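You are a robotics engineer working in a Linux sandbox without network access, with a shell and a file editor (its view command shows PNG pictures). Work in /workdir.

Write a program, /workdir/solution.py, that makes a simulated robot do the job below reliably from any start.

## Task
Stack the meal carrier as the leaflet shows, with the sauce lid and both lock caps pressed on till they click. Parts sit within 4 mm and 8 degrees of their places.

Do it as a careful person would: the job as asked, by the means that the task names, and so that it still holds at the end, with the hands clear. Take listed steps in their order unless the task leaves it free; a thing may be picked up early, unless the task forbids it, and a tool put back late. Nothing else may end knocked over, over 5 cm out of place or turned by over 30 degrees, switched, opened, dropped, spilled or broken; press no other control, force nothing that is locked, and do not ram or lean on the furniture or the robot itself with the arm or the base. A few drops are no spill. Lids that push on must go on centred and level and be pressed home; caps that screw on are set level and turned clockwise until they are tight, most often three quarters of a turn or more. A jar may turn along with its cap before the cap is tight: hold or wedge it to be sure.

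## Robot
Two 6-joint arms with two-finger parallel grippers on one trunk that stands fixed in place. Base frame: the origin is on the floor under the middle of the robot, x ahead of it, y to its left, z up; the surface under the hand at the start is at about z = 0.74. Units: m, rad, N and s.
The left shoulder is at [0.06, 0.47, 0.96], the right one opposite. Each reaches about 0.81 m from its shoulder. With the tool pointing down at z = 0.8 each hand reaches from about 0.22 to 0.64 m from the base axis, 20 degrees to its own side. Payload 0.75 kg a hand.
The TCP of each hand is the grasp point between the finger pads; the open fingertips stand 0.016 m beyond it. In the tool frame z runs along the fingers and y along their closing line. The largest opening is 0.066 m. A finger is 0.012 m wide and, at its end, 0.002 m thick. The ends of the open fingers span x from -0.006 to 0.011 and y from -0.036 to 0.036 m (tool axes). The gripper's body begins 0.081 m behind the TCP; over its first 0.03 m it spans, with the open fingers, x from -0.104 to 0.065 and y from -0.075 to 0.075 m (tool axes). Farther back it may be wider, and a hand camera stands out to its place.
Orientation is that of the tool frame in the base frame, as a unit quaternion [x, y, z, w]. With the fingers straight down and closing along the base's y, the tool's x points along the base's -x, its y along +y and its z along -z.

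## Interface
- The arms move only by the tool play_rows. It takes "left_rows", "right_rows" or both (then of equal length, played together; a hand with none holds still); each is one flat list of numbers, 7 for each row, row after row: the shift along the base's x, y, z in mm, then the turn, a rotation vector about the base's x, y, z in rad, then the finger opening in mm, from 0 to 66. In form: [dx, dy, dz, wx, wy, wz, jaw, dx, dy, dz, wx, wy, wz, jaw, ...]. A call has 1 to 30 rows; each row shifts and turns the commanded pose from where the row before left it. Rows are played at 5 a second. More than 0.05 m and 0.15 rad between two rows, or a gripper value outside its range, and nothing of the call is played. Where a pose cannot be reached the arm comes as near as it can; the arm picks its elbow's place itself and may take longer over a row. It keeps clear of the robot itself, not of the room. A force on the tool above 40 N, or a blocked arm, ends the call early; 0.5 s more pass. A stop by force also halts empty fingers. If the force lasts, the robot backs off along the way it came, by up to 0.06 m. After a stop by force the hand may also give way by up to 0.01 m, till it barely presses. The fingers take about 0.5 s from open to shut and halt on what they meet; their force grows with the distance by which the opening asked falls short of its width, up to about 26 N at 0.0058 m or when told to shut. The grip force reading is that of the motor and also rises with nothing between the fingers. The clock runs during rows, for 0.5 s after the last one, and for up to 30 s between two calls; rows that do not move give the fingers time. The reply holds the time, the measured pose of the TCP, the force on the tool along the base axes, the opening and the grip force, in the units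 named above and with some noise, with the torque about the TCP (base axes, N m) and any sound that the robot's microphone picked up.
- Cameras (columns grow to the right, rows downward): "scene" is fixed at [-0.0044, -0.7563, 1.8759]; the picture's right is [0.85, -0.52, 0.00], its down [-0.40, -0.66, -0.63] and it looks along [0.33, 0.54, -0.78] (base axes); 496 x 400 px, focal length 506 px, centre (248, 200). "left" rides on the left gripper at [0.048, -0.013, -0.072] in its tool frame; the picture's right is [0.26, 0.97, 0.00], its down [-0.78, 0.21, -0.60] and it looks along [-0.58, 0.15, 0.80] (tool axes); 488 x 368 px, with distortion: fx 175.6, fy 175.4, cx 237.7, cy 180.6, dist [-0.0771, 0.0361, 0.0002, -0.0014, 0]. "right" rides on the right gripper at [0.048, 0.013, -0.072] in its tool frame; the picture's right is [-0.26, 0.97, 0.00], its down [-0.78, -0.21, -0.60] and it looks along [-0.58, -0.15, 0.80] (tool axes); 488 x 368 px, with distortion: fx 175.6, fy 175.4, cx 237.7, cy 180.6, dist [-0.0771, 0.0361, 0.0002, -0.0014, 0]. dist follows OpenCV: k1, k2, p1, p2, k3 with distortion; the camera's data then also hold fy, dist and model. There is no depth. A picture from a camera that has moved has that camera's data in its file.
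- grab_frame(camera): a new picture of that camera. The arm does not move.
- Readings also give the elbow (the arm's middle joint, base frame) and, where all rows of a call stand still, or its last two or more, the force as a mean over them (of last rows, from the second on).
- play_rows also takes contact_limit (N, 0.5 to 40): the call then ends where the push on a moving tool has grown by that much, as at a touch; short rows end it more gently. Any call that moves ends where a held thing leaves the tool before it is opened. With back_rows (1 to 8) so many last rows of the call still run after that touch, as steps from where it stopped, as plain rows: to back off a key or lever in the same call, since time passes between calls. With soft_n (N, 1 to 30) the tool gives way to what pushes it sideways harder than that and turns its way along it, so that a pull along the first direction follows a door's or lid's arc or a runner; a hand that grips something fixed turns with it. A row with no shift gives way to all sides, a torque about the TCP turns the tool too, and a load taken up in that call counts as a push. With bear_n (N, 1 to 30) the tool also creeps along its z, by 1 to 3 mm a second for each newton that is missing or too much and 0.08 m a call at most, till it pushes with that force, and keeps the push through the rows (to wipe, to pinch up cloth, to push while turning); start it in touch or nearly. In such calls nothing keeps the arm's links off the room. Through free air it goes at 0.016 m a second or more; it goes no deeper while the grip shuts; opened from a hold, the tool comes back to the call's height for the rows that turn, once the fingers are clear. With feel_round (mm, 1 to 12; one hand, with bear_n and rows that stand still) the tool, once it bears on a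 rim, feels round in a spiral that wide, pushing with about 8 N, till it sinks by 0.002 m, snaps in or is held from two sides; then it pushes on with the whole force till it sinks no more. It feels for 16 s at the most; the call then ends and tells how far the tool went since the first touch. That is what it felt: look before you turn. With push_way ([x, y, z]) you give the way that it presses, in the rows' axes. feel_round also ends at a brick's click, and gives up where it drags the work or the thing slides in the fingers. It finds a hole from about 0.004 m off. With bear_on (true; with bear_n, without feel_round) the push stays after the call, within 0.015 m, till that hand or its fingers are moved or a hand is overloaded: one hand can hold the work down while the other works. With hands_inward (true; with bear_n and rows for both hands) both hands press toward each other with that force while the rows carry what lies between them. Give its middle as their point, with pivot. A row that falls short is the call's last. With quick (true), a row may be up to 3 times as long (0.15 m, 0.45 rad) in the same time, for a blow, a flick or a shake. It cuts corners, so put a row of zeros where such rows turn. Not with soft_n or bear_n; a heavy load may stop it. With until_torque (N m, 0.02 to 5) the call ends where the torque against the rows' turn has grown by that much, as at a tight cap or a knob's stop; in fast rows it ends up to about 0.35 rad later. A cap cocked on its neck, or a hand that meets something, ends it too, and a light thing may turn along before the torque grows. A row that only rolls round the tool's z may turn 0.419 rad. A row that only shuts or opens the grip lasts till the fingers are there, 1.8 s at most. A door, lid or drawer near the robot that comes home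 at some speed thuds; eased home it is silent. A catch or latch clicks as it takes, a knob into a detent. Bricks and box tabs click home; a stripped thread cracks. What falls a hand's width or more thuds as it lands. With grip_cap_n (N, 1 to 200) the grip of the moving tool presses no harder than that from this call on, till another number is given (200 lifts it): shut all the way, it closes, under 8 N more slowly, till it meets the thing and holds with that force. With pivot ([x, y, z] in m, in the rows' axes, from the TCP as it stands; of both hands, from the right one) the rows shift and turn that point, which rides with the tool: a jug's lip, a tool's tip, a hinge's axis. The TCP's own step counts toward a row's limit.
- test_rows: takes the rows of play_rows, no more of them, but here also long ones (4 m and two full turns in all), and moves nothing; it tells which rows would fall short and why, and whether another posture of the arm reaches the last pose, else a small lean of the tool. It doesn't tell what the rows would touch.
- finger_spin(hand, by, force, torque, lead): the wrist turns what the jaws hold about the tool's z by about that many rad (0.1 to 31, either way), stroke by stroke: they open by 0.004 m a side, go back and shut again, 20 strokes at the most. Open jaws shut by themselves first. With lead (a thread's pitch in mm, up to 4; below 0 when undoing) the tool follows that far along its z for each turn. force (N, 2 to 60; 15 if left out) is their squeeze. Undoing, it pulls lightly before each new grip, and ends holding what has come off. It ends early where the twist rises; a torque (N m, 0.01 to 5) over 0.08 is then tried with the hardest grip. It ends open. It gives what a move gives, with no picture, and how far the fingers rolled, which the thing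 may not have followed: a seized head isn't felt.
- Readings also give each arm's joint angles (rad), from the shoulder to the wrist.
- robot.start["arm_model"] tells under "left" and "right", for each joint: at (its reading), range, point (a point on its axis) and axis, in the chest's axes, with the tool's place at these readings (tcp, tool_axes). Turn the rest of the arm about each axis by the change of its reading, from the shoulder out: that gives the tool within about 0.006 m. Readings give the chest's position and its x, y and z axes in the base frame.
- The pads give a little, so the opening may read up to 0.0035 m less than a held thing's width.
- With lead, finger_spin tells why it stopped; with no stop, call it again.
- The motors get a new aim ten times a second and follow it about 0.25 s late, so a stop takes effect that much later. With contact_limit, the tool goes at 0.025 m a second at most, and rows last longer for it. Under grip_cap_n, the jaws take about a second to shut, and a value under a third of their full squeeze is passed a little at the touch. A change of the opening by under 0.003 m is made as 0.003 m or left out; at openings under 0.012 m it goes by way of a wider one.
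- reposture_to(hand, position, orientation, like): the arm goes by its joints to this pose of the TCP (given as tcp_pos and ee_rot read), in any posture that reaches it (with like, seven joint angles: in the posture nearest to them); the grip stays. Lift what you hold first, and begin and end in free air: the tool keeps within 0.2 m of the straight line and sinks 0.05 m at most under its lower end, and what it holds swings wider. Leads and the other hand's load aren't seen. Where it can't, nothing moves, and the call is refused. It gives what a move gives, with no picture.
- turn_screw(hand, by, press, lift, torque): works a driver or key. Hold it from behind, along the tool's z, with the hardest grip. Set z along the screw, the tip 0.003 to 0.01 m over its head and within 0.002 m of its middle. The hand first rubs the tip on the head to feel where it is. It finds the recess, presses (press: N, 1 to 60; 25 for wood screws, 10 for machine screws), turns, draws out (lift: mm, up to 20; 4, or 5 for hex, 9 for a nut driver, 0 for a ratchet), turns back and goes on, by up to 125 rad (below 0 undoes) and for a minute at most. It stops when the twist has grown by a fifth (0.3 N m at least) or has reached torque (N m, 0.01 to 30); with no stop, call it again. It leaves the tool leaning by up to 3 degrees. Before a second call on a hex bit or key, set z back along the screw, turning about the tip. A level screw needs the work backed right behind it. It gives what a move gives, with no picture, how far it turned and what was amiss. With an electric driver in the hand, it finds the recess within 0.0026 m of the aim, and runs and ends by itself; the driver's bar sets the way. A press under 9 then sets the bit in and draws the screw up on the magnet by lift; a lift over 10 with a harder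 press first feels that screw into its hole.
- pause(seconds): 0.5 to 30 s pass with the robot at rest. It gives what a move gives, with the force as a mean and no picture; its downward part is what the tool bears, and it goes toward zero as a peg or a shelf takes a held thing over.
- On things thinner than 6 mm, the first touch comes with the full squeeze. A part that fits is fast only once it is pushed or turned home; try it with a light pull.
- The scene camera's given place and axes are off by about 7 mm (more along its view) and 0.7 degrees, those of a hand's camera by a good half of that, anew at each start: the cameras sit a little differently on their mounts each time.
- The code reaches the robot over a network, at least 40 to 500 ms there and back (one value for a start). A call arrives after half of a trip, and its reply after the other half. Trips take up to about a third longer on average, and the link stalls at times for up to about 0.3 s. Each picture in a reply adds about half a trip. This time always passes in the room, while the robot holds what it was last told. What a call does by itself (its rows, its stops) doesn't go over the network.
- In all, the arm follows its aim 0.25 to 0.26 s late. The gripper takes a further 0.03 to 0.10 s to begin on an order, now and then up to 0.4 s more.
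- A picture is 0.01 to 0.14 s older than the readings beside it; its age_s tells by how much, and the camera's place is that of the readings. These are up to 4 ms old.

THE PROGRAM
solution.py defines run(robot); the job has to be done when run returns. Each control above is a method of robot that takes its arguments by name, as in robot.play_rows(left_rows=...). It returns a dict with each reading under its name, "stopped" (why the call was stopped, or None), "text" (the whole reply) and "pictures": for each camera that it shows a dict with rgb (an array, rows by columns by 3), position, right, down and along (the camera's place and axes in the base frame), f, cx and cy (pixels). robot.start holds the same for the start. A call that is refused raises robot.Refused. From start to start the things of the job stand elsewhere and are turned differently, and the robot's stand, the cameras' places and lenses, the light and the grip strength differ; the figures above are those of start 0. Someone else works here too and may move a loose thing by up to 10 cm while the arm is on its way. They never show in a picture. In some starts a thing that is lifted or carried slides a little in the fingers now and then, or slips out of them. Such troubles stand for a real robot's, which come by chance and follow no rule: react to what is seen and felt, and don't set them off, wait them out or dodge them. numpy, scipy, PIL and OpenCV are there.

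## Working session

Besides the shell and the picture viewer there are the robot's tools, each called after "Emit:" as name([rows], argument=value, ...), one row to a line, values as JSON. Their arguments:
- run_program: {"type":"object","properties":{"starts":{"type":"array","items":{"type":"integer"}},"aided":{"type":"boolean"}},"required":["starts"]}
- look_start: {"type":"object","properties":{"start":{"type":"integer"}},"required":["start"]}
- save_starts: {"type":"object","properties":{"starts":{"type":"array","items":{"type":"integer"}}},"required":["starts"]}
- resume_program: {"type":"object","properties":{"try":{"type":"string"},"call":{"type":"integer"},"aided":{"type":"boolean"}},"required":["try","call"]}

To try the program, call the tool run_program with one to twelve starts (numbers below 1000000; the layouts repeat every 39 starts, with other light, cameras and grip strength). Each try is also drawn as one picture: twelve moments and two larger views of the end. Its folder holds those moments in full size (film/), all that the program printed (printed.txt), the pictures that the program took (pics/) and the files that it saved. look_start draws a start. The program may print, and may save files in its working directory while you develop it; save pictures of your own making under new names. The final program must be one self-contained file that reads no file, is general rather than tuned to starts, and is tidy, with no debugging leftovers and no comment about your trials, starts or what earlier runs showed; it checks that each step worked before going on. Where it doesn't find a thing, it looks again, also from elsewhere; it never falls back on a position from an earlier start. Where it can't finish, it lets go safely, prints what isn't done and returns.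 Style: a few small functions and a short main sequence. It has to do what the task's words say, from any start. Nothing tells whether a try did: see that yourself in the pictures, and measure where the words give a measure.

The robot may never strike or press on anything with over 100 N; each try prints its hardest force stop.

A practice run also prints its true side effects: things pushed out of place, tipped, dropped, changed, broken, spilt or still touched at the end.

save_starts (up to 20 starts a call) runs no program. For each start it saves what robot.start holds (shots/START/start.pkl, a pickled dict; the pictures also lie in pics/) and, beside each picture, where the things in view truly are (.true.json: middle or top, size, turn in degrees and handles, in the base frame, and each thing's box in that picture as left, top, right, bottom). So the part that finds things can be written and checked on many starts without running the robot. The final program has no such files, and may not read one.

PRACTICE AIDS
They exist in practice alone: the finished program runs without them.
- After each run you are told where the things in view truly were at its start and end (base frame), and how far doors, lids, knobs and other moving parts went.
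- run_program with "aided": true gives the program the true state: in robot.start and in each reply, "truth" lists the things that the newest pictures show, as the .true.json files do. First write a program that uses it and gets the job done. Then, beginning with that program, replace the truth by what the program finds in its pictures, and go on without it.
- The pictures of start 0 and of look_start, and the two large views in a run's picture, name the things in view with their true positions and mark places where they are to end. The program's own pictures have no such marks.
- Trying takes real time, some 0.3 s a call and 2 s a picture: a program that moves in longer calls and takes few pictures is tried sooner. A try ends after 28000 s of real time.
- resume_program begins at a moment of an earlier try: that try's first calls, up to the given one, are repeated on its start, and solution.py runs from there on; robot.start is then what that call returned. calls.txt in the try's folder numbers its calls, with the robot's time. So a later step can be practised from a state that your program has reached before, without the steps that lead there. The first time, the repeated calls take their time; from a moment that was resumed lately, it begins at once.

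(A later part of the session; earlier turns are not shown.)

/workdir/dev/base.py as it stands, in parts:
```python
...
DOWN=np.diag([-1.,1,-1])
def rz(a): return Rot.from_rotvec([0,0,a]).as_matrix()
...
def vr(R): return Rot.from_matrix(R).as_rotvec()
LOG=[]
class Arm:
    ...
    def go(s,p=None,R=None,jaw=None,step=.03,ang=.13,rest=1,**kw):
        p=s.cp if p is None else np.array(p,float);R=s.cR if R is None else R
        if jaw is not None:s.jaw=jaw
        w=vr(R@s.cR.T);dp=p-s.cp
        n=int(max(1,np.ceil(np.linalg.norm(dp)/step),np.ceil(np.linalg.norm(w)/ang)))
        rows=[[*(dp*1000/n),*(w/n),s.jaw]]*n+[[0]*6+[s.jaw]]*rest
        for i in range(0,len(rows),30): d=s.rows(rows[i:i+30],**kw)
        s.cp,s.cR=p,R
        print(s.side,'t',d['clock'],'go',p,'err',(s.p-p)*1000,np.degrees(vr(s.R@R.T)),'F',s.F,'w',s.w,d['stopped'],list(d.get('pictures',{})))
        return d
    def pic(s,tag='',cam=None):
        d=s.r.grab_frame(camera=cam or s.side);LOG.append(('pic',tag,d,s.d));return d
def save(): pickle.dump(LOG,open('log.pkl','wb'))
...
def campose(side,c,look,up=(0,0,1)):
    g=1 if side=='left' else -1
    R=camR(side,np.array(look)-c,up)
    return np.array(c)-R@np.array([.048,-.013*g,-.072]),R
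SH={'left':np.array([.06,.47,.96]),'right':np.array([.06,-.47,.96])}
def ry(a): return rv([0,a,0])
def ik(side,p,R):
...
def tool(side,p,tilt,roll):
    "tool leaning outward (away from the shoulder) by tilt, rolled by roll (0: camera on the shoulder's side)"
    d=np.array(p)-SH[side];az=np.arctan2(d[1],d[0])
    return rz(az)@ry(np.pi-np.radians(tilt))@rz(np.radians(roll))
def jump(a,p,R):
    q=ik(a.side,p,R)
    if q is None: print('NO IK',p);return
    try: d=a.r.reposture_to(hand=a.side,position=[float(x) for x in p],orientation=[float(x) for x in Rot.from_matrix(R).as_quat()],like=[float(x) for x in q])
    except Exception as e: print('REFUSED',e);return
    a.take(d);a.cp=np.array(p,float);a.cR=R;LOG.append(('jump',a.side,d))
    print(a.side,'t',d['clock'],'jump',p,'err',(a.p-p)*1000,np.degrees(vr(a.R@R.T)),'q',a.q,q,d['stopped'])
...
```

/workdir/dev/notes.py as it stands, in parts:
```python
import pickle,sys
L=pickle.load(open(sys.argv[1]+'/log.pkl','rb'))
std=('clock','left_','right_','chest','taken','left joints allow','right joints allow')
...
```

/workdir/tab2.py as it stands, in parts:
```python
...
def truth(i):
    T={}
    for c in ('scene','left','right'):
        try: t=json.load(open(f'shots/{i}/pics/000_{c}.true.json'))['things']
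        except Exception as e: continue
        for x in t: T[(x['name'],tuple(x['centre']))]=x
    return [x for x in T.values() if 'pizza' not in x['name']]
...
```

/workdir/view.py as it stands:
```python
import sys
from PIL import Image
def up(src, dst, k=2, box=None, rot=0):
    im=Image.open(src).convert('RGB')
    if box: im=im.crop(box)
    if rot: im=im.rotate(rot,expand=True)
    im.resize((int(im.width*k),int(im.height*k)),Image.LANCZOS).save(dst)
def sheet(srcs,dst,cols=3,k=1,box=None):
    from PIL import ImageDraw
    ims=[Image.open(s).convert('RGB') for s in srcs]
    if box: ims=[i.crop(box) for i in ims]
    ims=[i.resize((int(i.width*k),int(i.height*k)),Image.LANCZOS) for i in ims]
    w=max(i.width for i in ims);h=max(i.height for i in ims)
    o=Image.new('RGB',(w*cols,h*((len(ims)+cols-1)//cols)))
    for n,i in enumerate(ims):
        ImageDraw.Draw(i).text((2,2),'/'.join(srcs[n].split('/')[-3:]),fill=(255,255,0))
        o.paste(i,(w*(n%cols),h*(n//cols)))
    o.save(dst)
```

```bash
cd /workdir; cat > tab3.py <<'E'
from tab2 import *
for i in range(39):
    s=f'{i:2d} '
    T=truth(i)
    def D(x): c=x['centre'];return np.hypot(c[0]-.06,c[1]-.47),np.hypot(c[0]-.06,c[1]+.47)
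    for n,k in (('carrier frame',None),('blue',0),('yellow',0),('red ',0),('pot divider',1),('carrier handle',None),('carrier lid',1),('sauce tub',1),('sauce lid',1),('lock cap',1)):
        for x in T:
            if x['name'].startswith(n):
                d=D(x)
                s+=n.split()[-1][:3]+(f" {d[0]*1000:.0f}/{d[1]*1000:.0f} " if k is None else f" {d[k]*1000:.0f} ")
                if n=='pot divider': s+=f"({x['centre'][0]:.2f},{x['centre'][1]:.2f},{x['yaw']:.0f}) "
    print(s)
E
python3 tab3.py
```

```text
 0 fra 654/683 blu 357 yel 536 red 461 div 565 (0.60,-0.32,-60) han 530/590 lid 429 lid 611 lid 334 tub 264 lid 511 cap 552 cap 339 
 1 fra 642/693 blu 374 yel 585 red 468 div 585 (0.63,-0.33,-89) han 477/577 lid 431 lid 637 lid 358 tub 527 lid 553 cap 631 
 2 fra 712/630 blu 431 yel 575 red 397 div 464 (0.52,-0.44,-92) han 581/515 lid 352 lid 490 lid 230 tub 655 lid 561 cap 469 cap 485 
 3 fra 551/733 blu 316 yel 516 red 310 div 548 (0.54,-0.20,-86) han 422/657 lid 528 lid 631 lid 340 tub 542 lid 688 cap 443 cap 548 
 4 fra 695/580 blu 436 yel 595 red 360 div 479 (0.54,-0.41,-90) han 587/462 lid 354 lid 457 lid 265 tub 648 cap 574 cap 297 
 5 fra 734/651 blu 431 yel 609 red 299 div 479 (0.54,-0.41,-90) han 582/466 lid 349 lid 502 lid 230 tub 332 lid 574 cap 586 cap 532 
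 6 fra 678/607 blu 496 yel 617 red 412 div 615 (0.66,-0.35,-93) han 503/583 lid 388 lid 723 lid 291 tub 488 lid 597 cap 450 cap 413 
 7 fra 715/640 blu 427 yel 583 red 357 div 528 (0.58,-0.41,-90) han 622/493 lid 353 lid 503 lid 301 tub 597 lid 492 cap 493 cap 620 
 8 fra 701/572 blu 418 yel 594 red 494 div 479 (0.54,-0.41,-90) han 602/516 lid 345 lid 543 lid 258 tub 424 lid 280 cap 402 cap 661 
 9 fra 604/695 blu 337 yel 504 red 418 div 501 (0.54,-0.31,-90) han 502/564 lid 446 lid 545 lid 305 tub 623 lid 642 cap 274 cap 478 
10 fra 663/796 blu 341 yel 550 red 401 div 564 (0.58,-0.24,-94) han 519/655 lid 470 lid 656 lid 374 tub 719 lid 687 cap 545 cap 312 
11 fra 652/795 blu 349 yel 580 red 371 div 565 (0.58,-0.26,-90) han 493/637 lid 443 lid 600 lid 312 tub 656 lid 445 cap 697 cap 675 
12 fra 646/708 blu 388 yel 519 red 493 div 545 (0.58,-0.31,-85) han 505/569 lid 428 lid 572 lid 351 tub 683 lid 277 cap 619 cap 673 
13 fra 658/651 blu 413 yel 581 red 416 div 630 (0.68,-0.33,-91) han 561/530 lid 429 lid 574 lid 349 tub 563 lid 681 cap 395 cap 261 
14 fra 649/734 blu 380 yel 518 red 297 div 501 (0.54,-0.31,-90) han 550/592 lid 423 lid 613 lid 277 tub 603 lid 395 cap 533 cap 356 
15 fra 706/613 blu 480 yel 663 red 416 div 527 (0.58,-0.39,-92) han 619/524 lid 356 lid 530 lid 307 tub 524 lid 703 cap 671 cap 410 
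16 fra 654/648 blu 439 yel 598 red 333 div 536 (0.58,-0.36,-90) han 556/542 lid 418 lid 565 lid 293 tub 677 lid 356 cap 431 cap 486 
17 fra 695/682 blu 398 yel 606 red 450 div 536 (0.58,-0.36,-90) han 549/549 lid 387 lid 538 lid 301 tub 682 lid 654 cap 524 cap 418 
18 fra 535/598 blu 218 yel 506 red 462 div 476 (0.52,-0.35,-89) han 374/765 lid 391 lid 523 lid 271 tub 699 lid 256 cap 509 cap 682 
19 fra 795/642 blu 481 yel 609 red 534 div 525 (0.58,-0.46,-90) han 646/434 lid 340 lid 514 lid 308 tub 665 lid 347 cap 517 cap 494 
20 fra 658/644 blu 473 yel 590 red 379 div 592 (0.64,-0.34,-89) han 602/509 lid 410 lid 583 lid 326 tub 338 lid 543 cap 681 cap 528 
21 fra 726/653 blu 436 yel 535 red 291 div 583 (0.64,-0.44,-97) han 583/484 lid 347 lid 468 lid 244 tub 225 lid 538 cap 619 cap 411 
22 fra 611/658 blu 375 yel 521 red 266 div 501 (0.54,-0.31,-90) han 517/577 lid 419 lid 557 lid 291 tub 622 lid 416 cap 521 cap 363 
23 fra 647/768 blu 345 yel 522 red 401 div 565 (0.58,-0.26,-90) han 490/657 lid 490 lid 633 lid 359 tub 317 lid 683 cap 581 cap 626 
24 fra 641/769 blu 346 yel 518 red 446 div 565 (0.58,-0.26,-90) han 528/651 lid 504 lid 646 lid 343 tub 716 lid 497 cap 452 cap 328 
25 fra 533/577 blu 369 yel 479 red 382 div 499 (0.53,-0.29,-89) han 626/672 lid 413 lid 545 lid 283 tub 699 lid 705 cap 570 cap 435 
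26 fra 708/636 blu 444 yel 601 red 365 div 555 (0.61,-0.44,-89) han 682/494 lid 391 lid 562 lid 320 tub 497 lid 238 cap 444 cap 466 
27 fra 617/600 blu 421 yel 580 red 350 div 665 (0.70,-0.30,-80) han 545/515 lid 398 lid 714 lid 373 tub 367 lid 489 cap 553 cap 636 
28 fra 687/691 blu 395 yel 567 red 418 div 525 (0.57,-0.36,-92) han 591/561 lid 371 lid 567 lid 308 tub 724 lid 593 cap 432 cap 643 
29 fra 669/574 blu 451 yel 579 red 315 div 464 (0.52,-0.40,-94) han 757/666 lid 407 lid 498 lid 240 tub 367 lid 597 cap 587 cap 623 
30 fra 658/639 blu 390 yel 583 red 364 div 536 (0.58,-0.36,-90) han 549/519 lid 397 lid 548 lid 320 tub 723 lid 650 cap 414 cap 494 
31 fra 658/644 blu 480 yel 616 red 320 div 568 (0.62,-0.40,-90) han 489/570 lid 405 lid 591 lid 326 tub 614 lid 616 cap 722 cap 513 
32 fra 681/677 blu 380 yel 573 red 466 div 541 (0.59,-0.37,-90) han 548/547 lid 504 lid 612 lid 334 tub 418 lid 271 cap 460 cap 633 
33 fra 524/735 blu 263 yel 501 red 446 div 522 (0.52,-0.23,-91) han 403/659 lid 506 lid 640 lid 312 tub 789 lid 675 cap 424 cap 652 
34 fra 690/587 blu 416 yel 597 red 423 div 479 (0.54,-0.41,-90) han 590/502 lid 344 lid 450 lid 255 tub 267 lid 602 cap 540 cap 697 
35 fra 658/644 blu 467 yel 625 red 492 div 536 (0.58,-0.36,-90) han 515/544 lid 439 lid 621 lid 303 tub 476 lid 635 cap 468 cap 467 
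36 fra 597/675 blu 412 yel 580 red 395 div 557 (0.59,-0.30,-92) han 443/619 lid 443 lid 567 lid 348 tub 621 lid 352 cap 567 cap 677 
37 fra 658/644 blu 430 yel 593 red 465 div 536 (0.58,-0.36,-90) han 562/560 lid 435 lid 567 lid 303 tub 695 lid 537 cap 250 cap 388 
38 fra 665/528 blu 420 yel 581 red 333 div 600 (0.66,-0.44,-115) han 579/447 lid 318 lid 490 lid 355 tub 602 lid 536 cap 601 cap 377 
```

```bash
cd /workdir; cat >> dev/base.py <<'E'
def fk(side,q):
    g=-1 if side=='left' else 1
    A=rz(g*q[0])@ry(q[1]);p=SH[side]+A@[.0595,0,.3];A=A@ry(q[3]);p=p+A@[0,0,.3]
    A=A@rz(g*q[4])@ry(q[5])@rz(g*q[6]);return p+.2*A[:,2],A
def jgo(a,p,R,jaw=None,rest=2):
    "joint-space move by rows"
    q1=ik(a.side,p,R)
    if q1 is None or abs(q1[6])>3.03 or q1[1]>1.2 or abs(q1[4])>3 or q1[5]>2.15: print('BAD',p,q1);return False
    q0=ik(a.side,a.cp,a.cR)
    if jaw is not None:a.jaw=jaw
    n=1
    while True:
        P=[fk(a.side,q0+(q1-q0)*t) for t in np.linspace(0,1,n+1)]
        rows=[[*((b[0]-c[0])*1000),*vr(b[1]@c[1].T),a.jaw] for c,b in zip(P,P[1:])]
        if max(np.linalg.norm(r[:3]) for r in rows)<35 and max(np.linalg.norm(r[3:6]) for r in rows)<.14: break
        n+=1
    rows+=[[0]*6+[a.jaw]]*rest
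    for i in range(0,len(rows),30): d=a.rows(rows[i:i+30])
    a.cp,a.cR=np.array(p,float),R
    LOG.append(('cmd',a.side,a.cp,a.cR,d))
    if 'out of reach' in d['text'] or d['stopped']: print('!!',d['text'])
    return True
E
cat > dev/e2.py <<'E'
def run(robot):
    L=Arm(robot,'left');R=Arm(robot,'right')
    PK={'left':[.15,.65,1.05],'right':[.15,-.65,1.05]}
    for a in (R,L): jgo(a,[.3,.4*(1 if a is L else -1),1.1],tool(a.side,[.3,.4*(1 if a is L else -1),1.1],0,0))
    L.pic(cam='scene')
    for p,t,r in [([.3,-.3,.92],0,0),([.3,-.3,.92],0,90),([.3,-.3,.92],0,170),([.3,-.3,.92],0,-90),([.3,-.3,.92],0,-170),([.3,-.3,.85],0,0),
                  ([.3,-.15,.85],0,0),([.35,-.15,.85],0,170),([.5,-.2,.87],0,170),([.5,-.2,.87],25,170),([.45,-.2,.87],0,90),([.45,-.2,.87],0,0),([.45,-.2,.87],-15,0),([.45,-.25,.87],0,-90),([.32,-.15,1.0],0,0),([.32,-.15,1.0],0,-170),([.3,-.4,.9],0,0)]:
        if jgo(R,p,tool('right',p,t,r)): R.pic()
    jgo(R,[.3,-.4,1.1],tool('right',[.3,-.4,1.1],0,0))
    for p,t,r in [([.33,.3,.92],0,0),([.33,.3,.92],0,90),([.33,.3,.92],0,170),([.33,.3,.92],0,-90),([.33,.3,.92],0,-170),([.28,.26,.86],0,0),
                  ([.3,.1,.87],0,0),([.35,.15,.87],0,170),([.5,.3,.89],0,170),([.5,.3,.89],25,170),([.45,.3,.89],0,90),([.45,.3,.89],0,0),([.45,.3,.89],-15,0),([.45,.3,.89],0,-90),([.32,.15,1.0],0,0),([.32,.15,1.0],0,-170),([.3,.4,.9],0,0)]:
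        if jgo(L,p,tool('left',p,t,r)): L.pic()
    jgo(L,[.3,.3,1.1],tool('left',[.3,.3,1.1],0,0))
    p,Q=campose('left',np.array([.3,.12,1.12]),[.3,-.1,1.12],up=(0,0,1));jump(L,p,Q)
    for jaw in (66,0):
        for yaw in (0,90):
            jgo(R,[.3,-.1,1.05],rz(np.radians(yaw))@DOWN,jaw,rest=4);L.pic();R.pic()
    save()
E
cat dev/base.py dev/e2.py > solution.py
```

```text
(no output)
```

Emit:
run_program(starts=[0,39])

```text
start 0: the program ran to its end; ended at 190 s after 88 calls; force stops 0; side effects: none; picture: runs/006_start0/film.png
truly, at the start (base frame, m): carrier frame middle [0.535, 0.021, 0.839], turned 15.0 degrees; blue carrier pot middle [0.328, 0.234, 0.767], turned -77.0 degrees; yellow carrier pot middle [0.535, 0.222, 0.767], turned -124.0 degrees; red carrier pot middle [0.518, 0.421, 0.767], turned 176.0 degrees; carrier lid middle [0.312, -0.123, 0.748], turned -87.0 degrees; carrier lid middle [0.579, -0.147, 0.748], turned 0.0 degrees; carrier lid middle [0.325, -0.267, 0.748], turned 4.0 degrees; pot divider middle [0.604, -0.316, 0.766], turned -60.0 degrees; sauce tub middle [0.318, -0.412, 0.754], turned 57.0 degrees; carrier handle middle [0.364, 0.036, 0.762], turned -65.0 degrees; sauce lid middle [0.539, -0.292, 0.754], turned 122.0 degrees; lock cap middle [0.481, -0.113, 0.75], turned -116.0 degrees; lock cap middle [0.396, -0.422, 0.75], turned 42.0 degrees; meal carrier leaflet middle [0.764, 0.06, 0.873], turned -87.0 degrees
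truly, at the end (base frame, m): carrier frame middle [0.535, 0.021, 0.839], turned 15.0 degrees; blue carrier pot middle [0.328, 0.234, 0.767], turned -77.0 degrees; yellow carrier pot middle [0.535, 0.222, 0.767], turned -124.0 degrees; red carrier pot middle [0.518, 0.421, 0.767], turned 176.0 degrees; carrier lid middle [0.312, -0.123, 0.748], turned -87.0 degrees; carrier lid middle [0.579, -0.147, 0.748], turned 0.0 degrees; carrier lid middle [0.325, -0.267, 0.748], turned 4.0 degrees; pot divider middle [0.604, -0.316, 0.766], turned -60.0 degrees; sauce tub middle [0.318, -0.412, 0.754], turned 57.0 degrees; carrier handle middle [0.364, 0.036, 0.762], turned -65.0 degrees; sauce lid middle [0.539, -0.292, 0.754], turned 122.0 degrees; lock cap middle [0.481, -0.113, 0.75], turned -116.0 degrees; lock cap middle [0.396, -0.422, 0.75], turned 42.0 degrees
truly, parts that move: white pizza box lid flap turns from 90 (shut) to 0 (open) degrees: 0 at the start, 0 to 0 on the way, 0 at the end; white pizza box left lid wing turns from 90 (shut) to 0 (open) degrees: 0 at the start, 0 to 0 on the way, 0 at the end; white pizza box right lid wing turns from 90 (shut) to 0 (open) degrees: 0 at the start, 0 to 0 on the way, 0 at the end
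left t 169.5 jump [0.3004 0.0326 1.1168] err [-1.0612  3.0457 -9.0196] [ 1.1942  0.8023 -0.0842] q [ 0.855  0.03   0.     1.632  0.75   0.871 -1.286] [ 0.8573  0.0262  0.      1.6179  0.7585  0.8635 -1.2894] None

start 39: the program ran to its end; ended at 166 s after 88 calls; force stops 0; side effects: none; picture: runs/006_start39/film.png
truly, at the start (base frame, m): carrier frame middle [0.535, 0.021, 0.839], turned 15.0 degrees; blue carrier pot middle [0.328, 0.234, 0.767], turned -77.0 degrees; yellow carrier pot middle [0.535, 0.221, 0.767], turned -124.0 degrees; red carrier pot middle [0.518, 0.421, 0.767], turned 176.0 degrees; carrier lid middle [0.312, -0.123, 0.748], turned -87.0 degrees; carrier lid middle [0.579, -0.147, 0.748], turned 0.0 degrees; carrier lid middle [0.325, -0.267, 0.748], turned 3.0 degrees; pot divider middle [0.604, -0.317, 0.766], turned -60.0 degrees; sauce tub middle [0.318, -0.412, 0.754], turned 56.0 degrees; carrier handle middle [0.364, 0.036, 0.762], turned -65.0 degrees; sauce lid middle [0.539, -0.292, 0.754], turned 122.0 degrees; lock cap middle [0.481, -0.113, 0.75], turned -116.0 degrees; lock cap middle [0.396, -0.422, 0.75], turned 42.0 degrees
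truly, at the end (base frame, m): carrier frame middle [0.535, 0.021, 0.839], turned 15.0 degrees; blue carrier pot middle [0.328, 0.234, 0.767], turned -77.0 degrees; yellow carrier pot middle [0.535, 0.221, 0.767], turned -124.0 degrees; red carrier pot middle [0.518, 0.421, 0.767], turned 176.0 degrees; carrier lid middle [0.312, -0.123, 0.748], turned -87.0 degrees; carrier lid middle [0.579, -0.147, 0.748], turned 0.0 degrees; carrier lid middle [0.325, -0.267, 0.748], turned 3.0 degrees; pot divider middle [0.604, -0.317, 0.766], turned -60.0 degrees; sauce tub middle [0.318, -0.412, 0.754], turned 56.0 degrees; carrier handle middle [0.364, 0.036, 0.762], turned -65.0 degrees; sauce lid middle [0.539, -0.292, 0.754], turned 122.0 degrees; lock cap middle [0.481, -0.113, 0.75], turned -116.0 degrees; lock cap middle [0.396, -0.422, 0.75], turned 42.0 degrees
truly, parts that move: white pizza box lid flap turns from 90 (shut) to 0 (open) degrees: 0 at the start, 0 to 0 on the way, 0 at the end; white pizza box lid turns from 90 (shut) to 0 (open) degrees: 0 at the start, 0 to 0 on the way, 0 at the end; white pizza box right lid wing turns from 90 (shut) to 0 (open) degrees: 0 at the start, 0 to 0 on the way, 0 at the end; white pizza box left lid wing turns from 90 (shut) to 0 (open) degrees: 0 at the start, 0 to 0 on the way, 0 at the end
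left t 148.3 jump [0.3004 0.0326 1.1168] err [ -0.4612   3.4457 -10.5196] [ 1.2758  0.8651 -0.1154] q [ 0.853  0.03   0.     1.637  0.754  0.869 -1.292] [ 0.8573  0.0262  0.      1.6179  0.7585  0.8635 -1.2894] None
```

```bash
cd /workdir; python3 -c "
from view import *
import glob
f=sorted(glob.glob('runs/006_start0/pics/0*_*.png')+glob.glob('runs/006_start0/pics/1*_*.png'))
sheet(f[-8:],'v/a.png',4,1)
sheet(f[4:16],'v/b.png',4,1)
"
```

```text
(no output)
```

View /workdir/v/a.png

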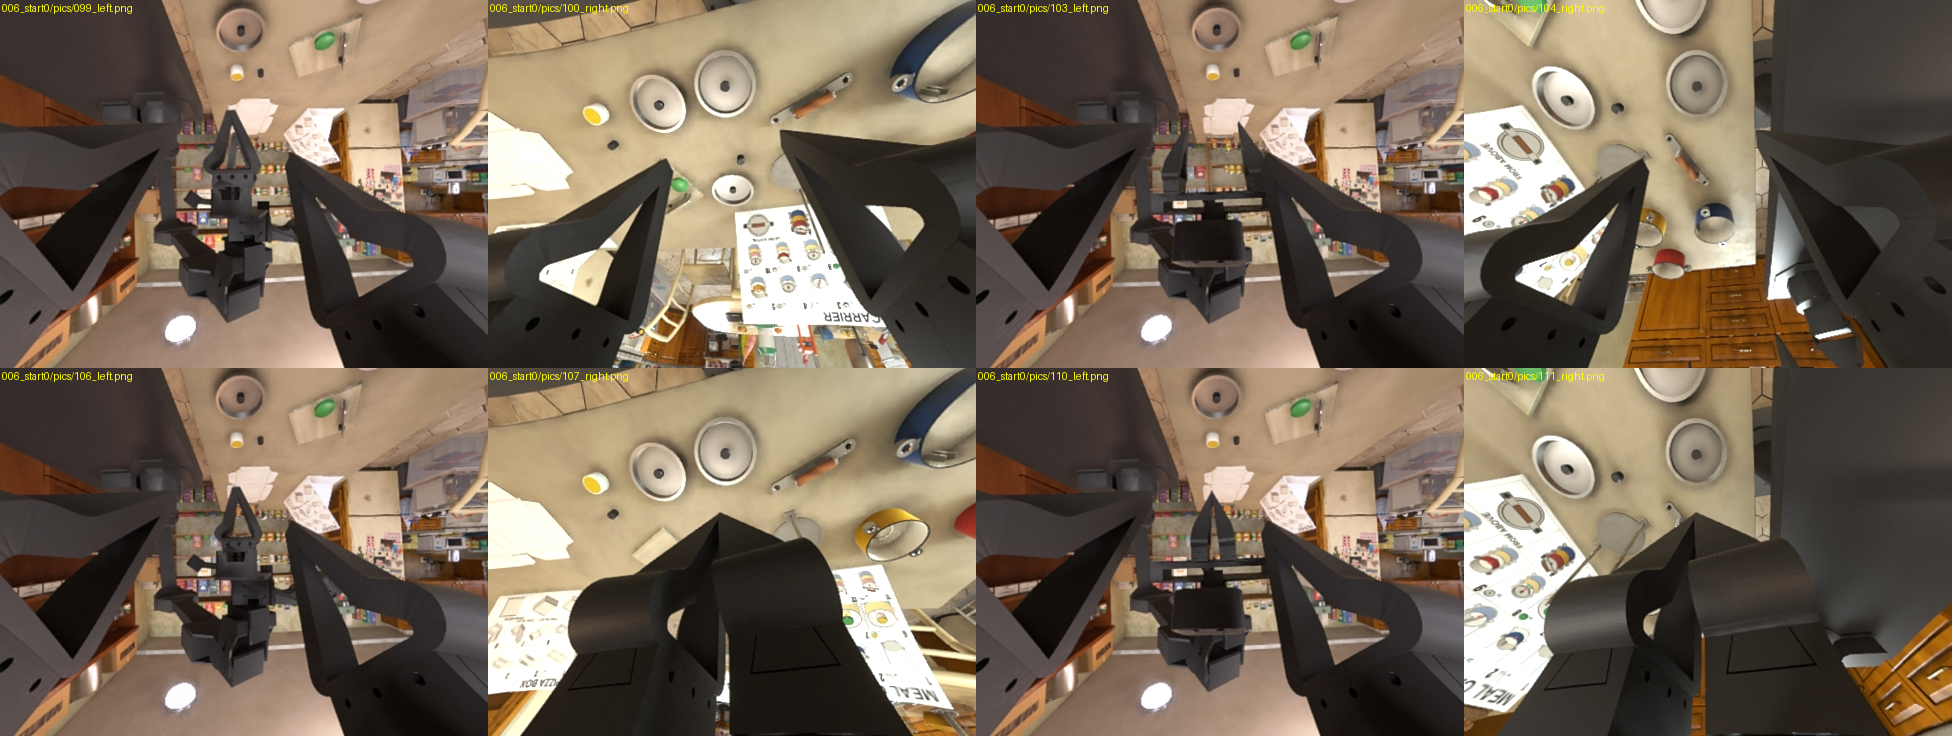

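View /workdir/v/b.png

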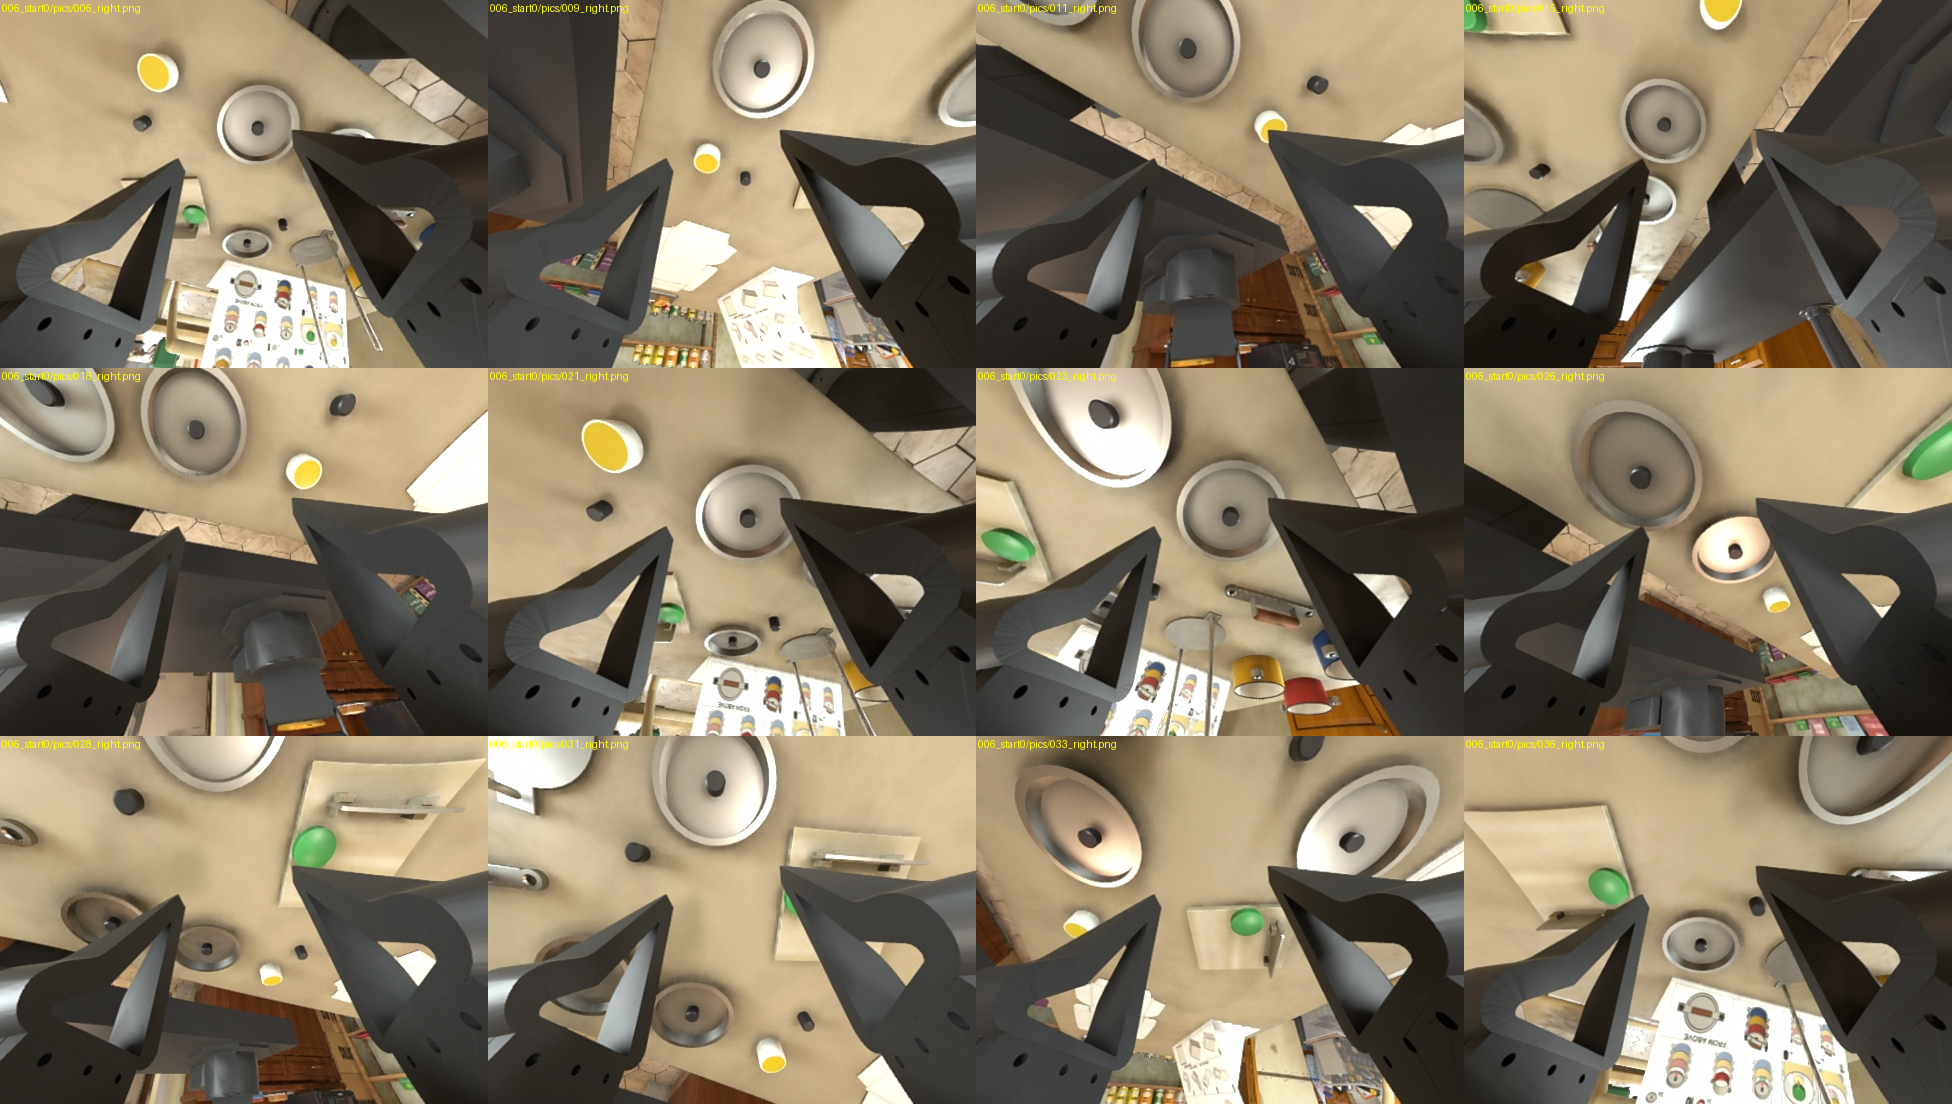

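```bash
cd /workdir; python3 - <<'E'
import cv2,json,numpy as np
from PIL import Image
out=[]
for n in ('099','103','110'):
    c=json.load(open(f'runs/006_start0/pics/{n}_left.json'));im=cv2.imread(f'runs/006_start0/pics/{n}_left.png')
    X,Z=np.meshgrid(np.arange(-130,130,.4),np.arange(210,-40,-.4))
    P=np.stack([.3+X/1000,-.1+0*X,1.05+Z/1000],-1)-c['position']
    R=np.array([c['right'],c['down'],c['along']]);Q=P@R.T;x=Q[...,0]/Q[...,2];y=Q[...,1]/Q[...,2];r=x*x+y*y;k=1+c['dist'][0]*r+c['dist'][1]*r*r
    o=cv2.remap(im,(c['cx']+c['f']*x*k).astype('f'),(c['cy']+c['fy']*y*k).astype('f'),cv2.INTER_CUBIC)
    o=(255*(o/255)**.6).astype('uint8')
    for g in range(0,650,50): cv2.line(o,(g+25,0),(g+25,625),(0,255,255),1);cv2.line(o,(0,g+25),(650,g+25),(0,255,255),1)
    out.append(o)
cv2.imwrite('v/a.png',np.hstack(out))
E
```

```text
(no output)
```

View /workdir/v/a.png

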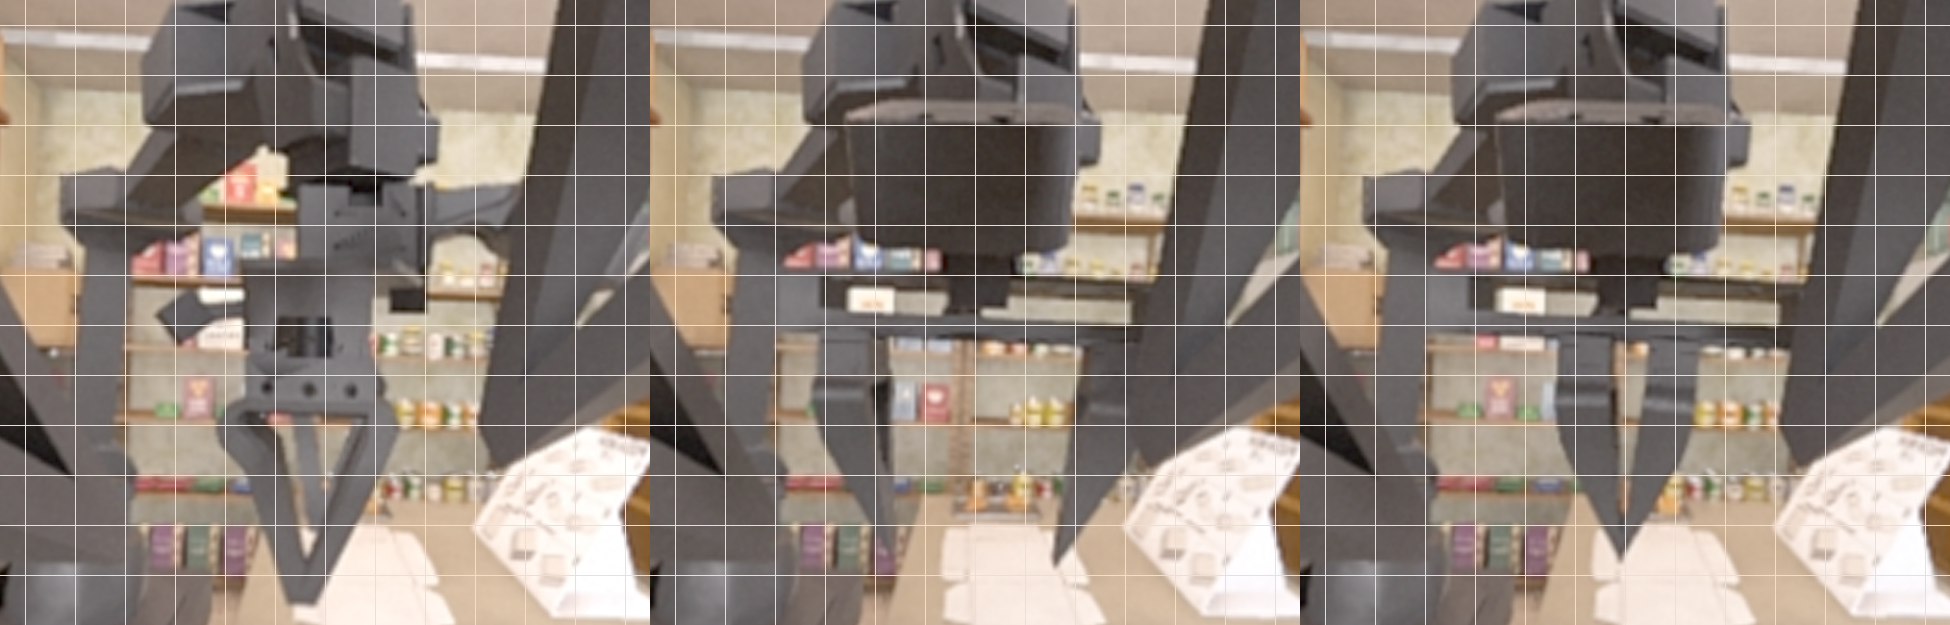

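```bash
cd /workdir; cat > dev/vis0.py <<'E'
import numpy as np, cv2, pickle, sys
sys.path.insert(0,'/workdir/dev');sys.path.insert(0,'/workdir')
from base import *
class View:
    def __init__(s,pic):
        s.rgb=pic['rgb'];s.c=np.array(pic['position'],float)
        u,_,v=np.linalg.svd(np.array([pic['right'],pic['down'],pic['along']]).T);s.R=u@v
        s.f=np.array([pic['f'],pic.get('fy',pic['f'])]);s.pp=np.array([pic['cx'],pic['cy']])
        s.k=np.array(pic.get('dist',[0]*5),float)
        s.im=np.sqrt(s.rgb.astype('f')/255+.02)*100
        s.h,s.w=s.rgb.shape[:2];s.mask=np.ones((s.h,s.w),bool)
    def proj(s,P,c=None,R=None):
        Q=(np.asarray(P)-(s.c if c is None else c))@(s.R if R is None else R)
        z=np.maximum(Q[...,2],1e-3);x,y=Q[...,0]/z,Q[...,1]/z;r=np.minimum(x*x+y*y,4.5);k=s.k
        g=1+r*(k[0]+r*k[1])
        return np.stack([x*g+2*k[2]*x*y+k[3]*(r+2*x*x),y*g+k[2]*(r+2*y*y)+2*k[3]*x*y],-1)*s.f+s.pp+OFF
    def ray(s,uv):
        K=np.array([[s.f[0],0,s.pp[0]+OFF],[0,s.f[1],s.pp[1]+OFF],[0,0,1]])
        x=cv2.undistortPointsIter(np.array(uv,float).reshape(-1,1,2),K,s.k,None,None,(3,50,1e-9)).reshape(-1,2)
        d=np.c_[x,np.ones(len(x))]@s.R.T;return d/np.linalg.norm(d,axis=1)[:,None]
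    def samp(s,uv,im=None):
        uv=uv.astype('f');return cv2.remap(s.im if im is None else im,uv[...,0],uv[...,1],cv2.INTER_LINEAR,borderMode=cv2.BORDER_REPLICATE)
    def ok(s,uv):
        i=np.round(uv).astype(int);g=(i[...,0]>2)&(i[...,0]<s.w-3)&(i[...,1]>2)&(i[...,1]<s.h-3)
        return g&s.mask[np.clip(i[...,1],0,s.h-1),np.clip(i[...,0],0,s.w-1)]
OFF=-.5
def circ(c,r,n=48,ax=np.eye(3)):
    a=np.arange(n)*2*np.pi/n;d=np.outer(np.cos(a),ax[:,0])+np.outer(np.sin(a),ax[:,1]);t=np.outer(-np.sin(a),ax[:,0])+np.outer(np.cos(a),ax[:,1])
    return np.array(c)+r*d,t
def seg(a,b,n=12):
    a,b=np.array(a,float),np.array(b,float);return a+np.outer((np.arange(n)+.5)/n,b-a),np.tile((b-a)/np.linalg.norm(b-a),(n,1))
def normals(v,P,T,c=None,R=None):
    u=v.proj(P,c,R);t=v.proj(P+T*1e-4,c,R)-u;t/=np.linalg.norm(t,axis=-1,keepdims=True)+1e-12
    return u,np.stack([t[...,1],-t[...,0]],-1)
def edges(v,u,n,rng,kind=None,sig=None):
    st=np.arange(-rng-2,rng+2.01,.5);t=np.stack([-n[:,1],n[:,0]],1)
    pr=sum(v.samp(u[:,None]+st[None,:,None]*n[:,None]+k*t[:,None]) for k in(-1,0,1))/3
    g=np.linalg.norm(pr[:,5:-3]-pr[:,3:-5]+.5*(pr[:,6:-2]-pr[:,2:-6]),axis=2)/2
    if kind is not None:
        y=pr.mean(2);val=np.maximum(0,np.minimum(y[:,8:],y[:,:-8])-y[:,4:-4])+0.2*np.maximum(0,(y[:,8:]+y[:,:-8])/2-y[:,4:-4])
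        g=np.where(kind[:,None]==1,val,g)
    st=st[4:-4];pk=(g[:,1:-1]>=g[:,2:])&(g[:,1:-1]>g[:,:-2])
    sc=np.where(pk,np.sqrt(g[:,1:-1])*np.exp(-.5*(st[1:-1]/(sig or rng*.7))**2),0);i=sc.argmax(1)+1;a=np.arange(len(u))
    l,m,r=g[a,i-1],g[a,i],g[a,i+1];o=st[i]+.25*(l-r)/np.minimum(l-2*m+r,-1e-6)
    return o,np.where(sc.max(1)>0,m,0)
def draw(v,P,k=2,c=None,R=None,im=None,col=(0,255,0)):
    if im is None: im=cv2.resize(v.rgb[...,::-1],None,fx=k,fy=k,interpolation=cv2.INTER_CUBIC)
    for p in (v.proj(P,c,R)+.5)*k-.5:
        if np.abs(p).max()<1e4: cv2.circle(im,(int(round(p[0])),int(round(p[1]))),1,col,-1)
    return im
def pics(run):
    out=[]
    for e in pickle.load(open(run+'/log.pkl','rb')):
        if e[0]=='pic':
            for k,p in e[2]['pictures'].items():
                v=View(p);v.side=k;v.tag=e[1];v.d=e[3];v.truth=e[2].get('truth');out.append(v)
    return out
def tile(ims,cols,dst):
    h=max(i.shape[0] for i in ims);w=max(i.shape[1] for i in ims);o=np.zeros((h*((len(ims)+cols-1)//cols),w*cols,3),'uint8')
    for n,i in enumerate(ims): o[h*(n//cols):h*(n//cols)+i.shape[0],w*(n%cols):w*(n%cols)+i.shape[1]]=i
    cv2.imwrite(dst,o)
E
cat > dev/c1.py <<'E'
from vis0 import *
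from tab2 import truth
def model(T):
    E=[]
    for x in T:
        c=np.array(x['centre'][:2]);n=x['name'];z=x['foot_top_z'][1];a=np.radians(x['yaw']);u=np.array([np.cos(a),np.sin(a)])
        if n=='carrier lid': E+=[(*circ([*c,.756],.0585,60),0),(*circ([*c,.756],.007,8),0)]
        if n.endswith('carrier pot'): E+=[(*circ([*c,.7945],.0563,60),1)]
        if n=='sauce tub': E+=[(*circ([*c,z],.0185,24),0)]
        if n=='sauce lid': E+=[(*circ([*c,z-.002],.0235,24),0)]
        if n=='lock cap': E+=[(*circ([*c,z-.006],.01,12),0)]
        if n=='carrier frame':
            E+=[(*circ([*c,.743],.061,40),0)]
            for g in(1,-1): E+=[(*seg([*(c+g*.071*u),.75],[*(c+g*.071*u),.935],20),1)]
    return np.vstack([e[0] for e in E]),np.vstack([e[1] for e in E]),np.concatenate([[e[2]]*len(e[0]) for e in E])
if __name__=='__main__':
    V=pics('runs/006_start0');P,T,K=model(truth(0))
    tile([draw(V[i],P,1.3) for i in (0,1,2,4,6,7,9,18,19,20,24,26)],3,'v/a.png')
E
python3 dev/c1.py
```

```text
(no output)
```

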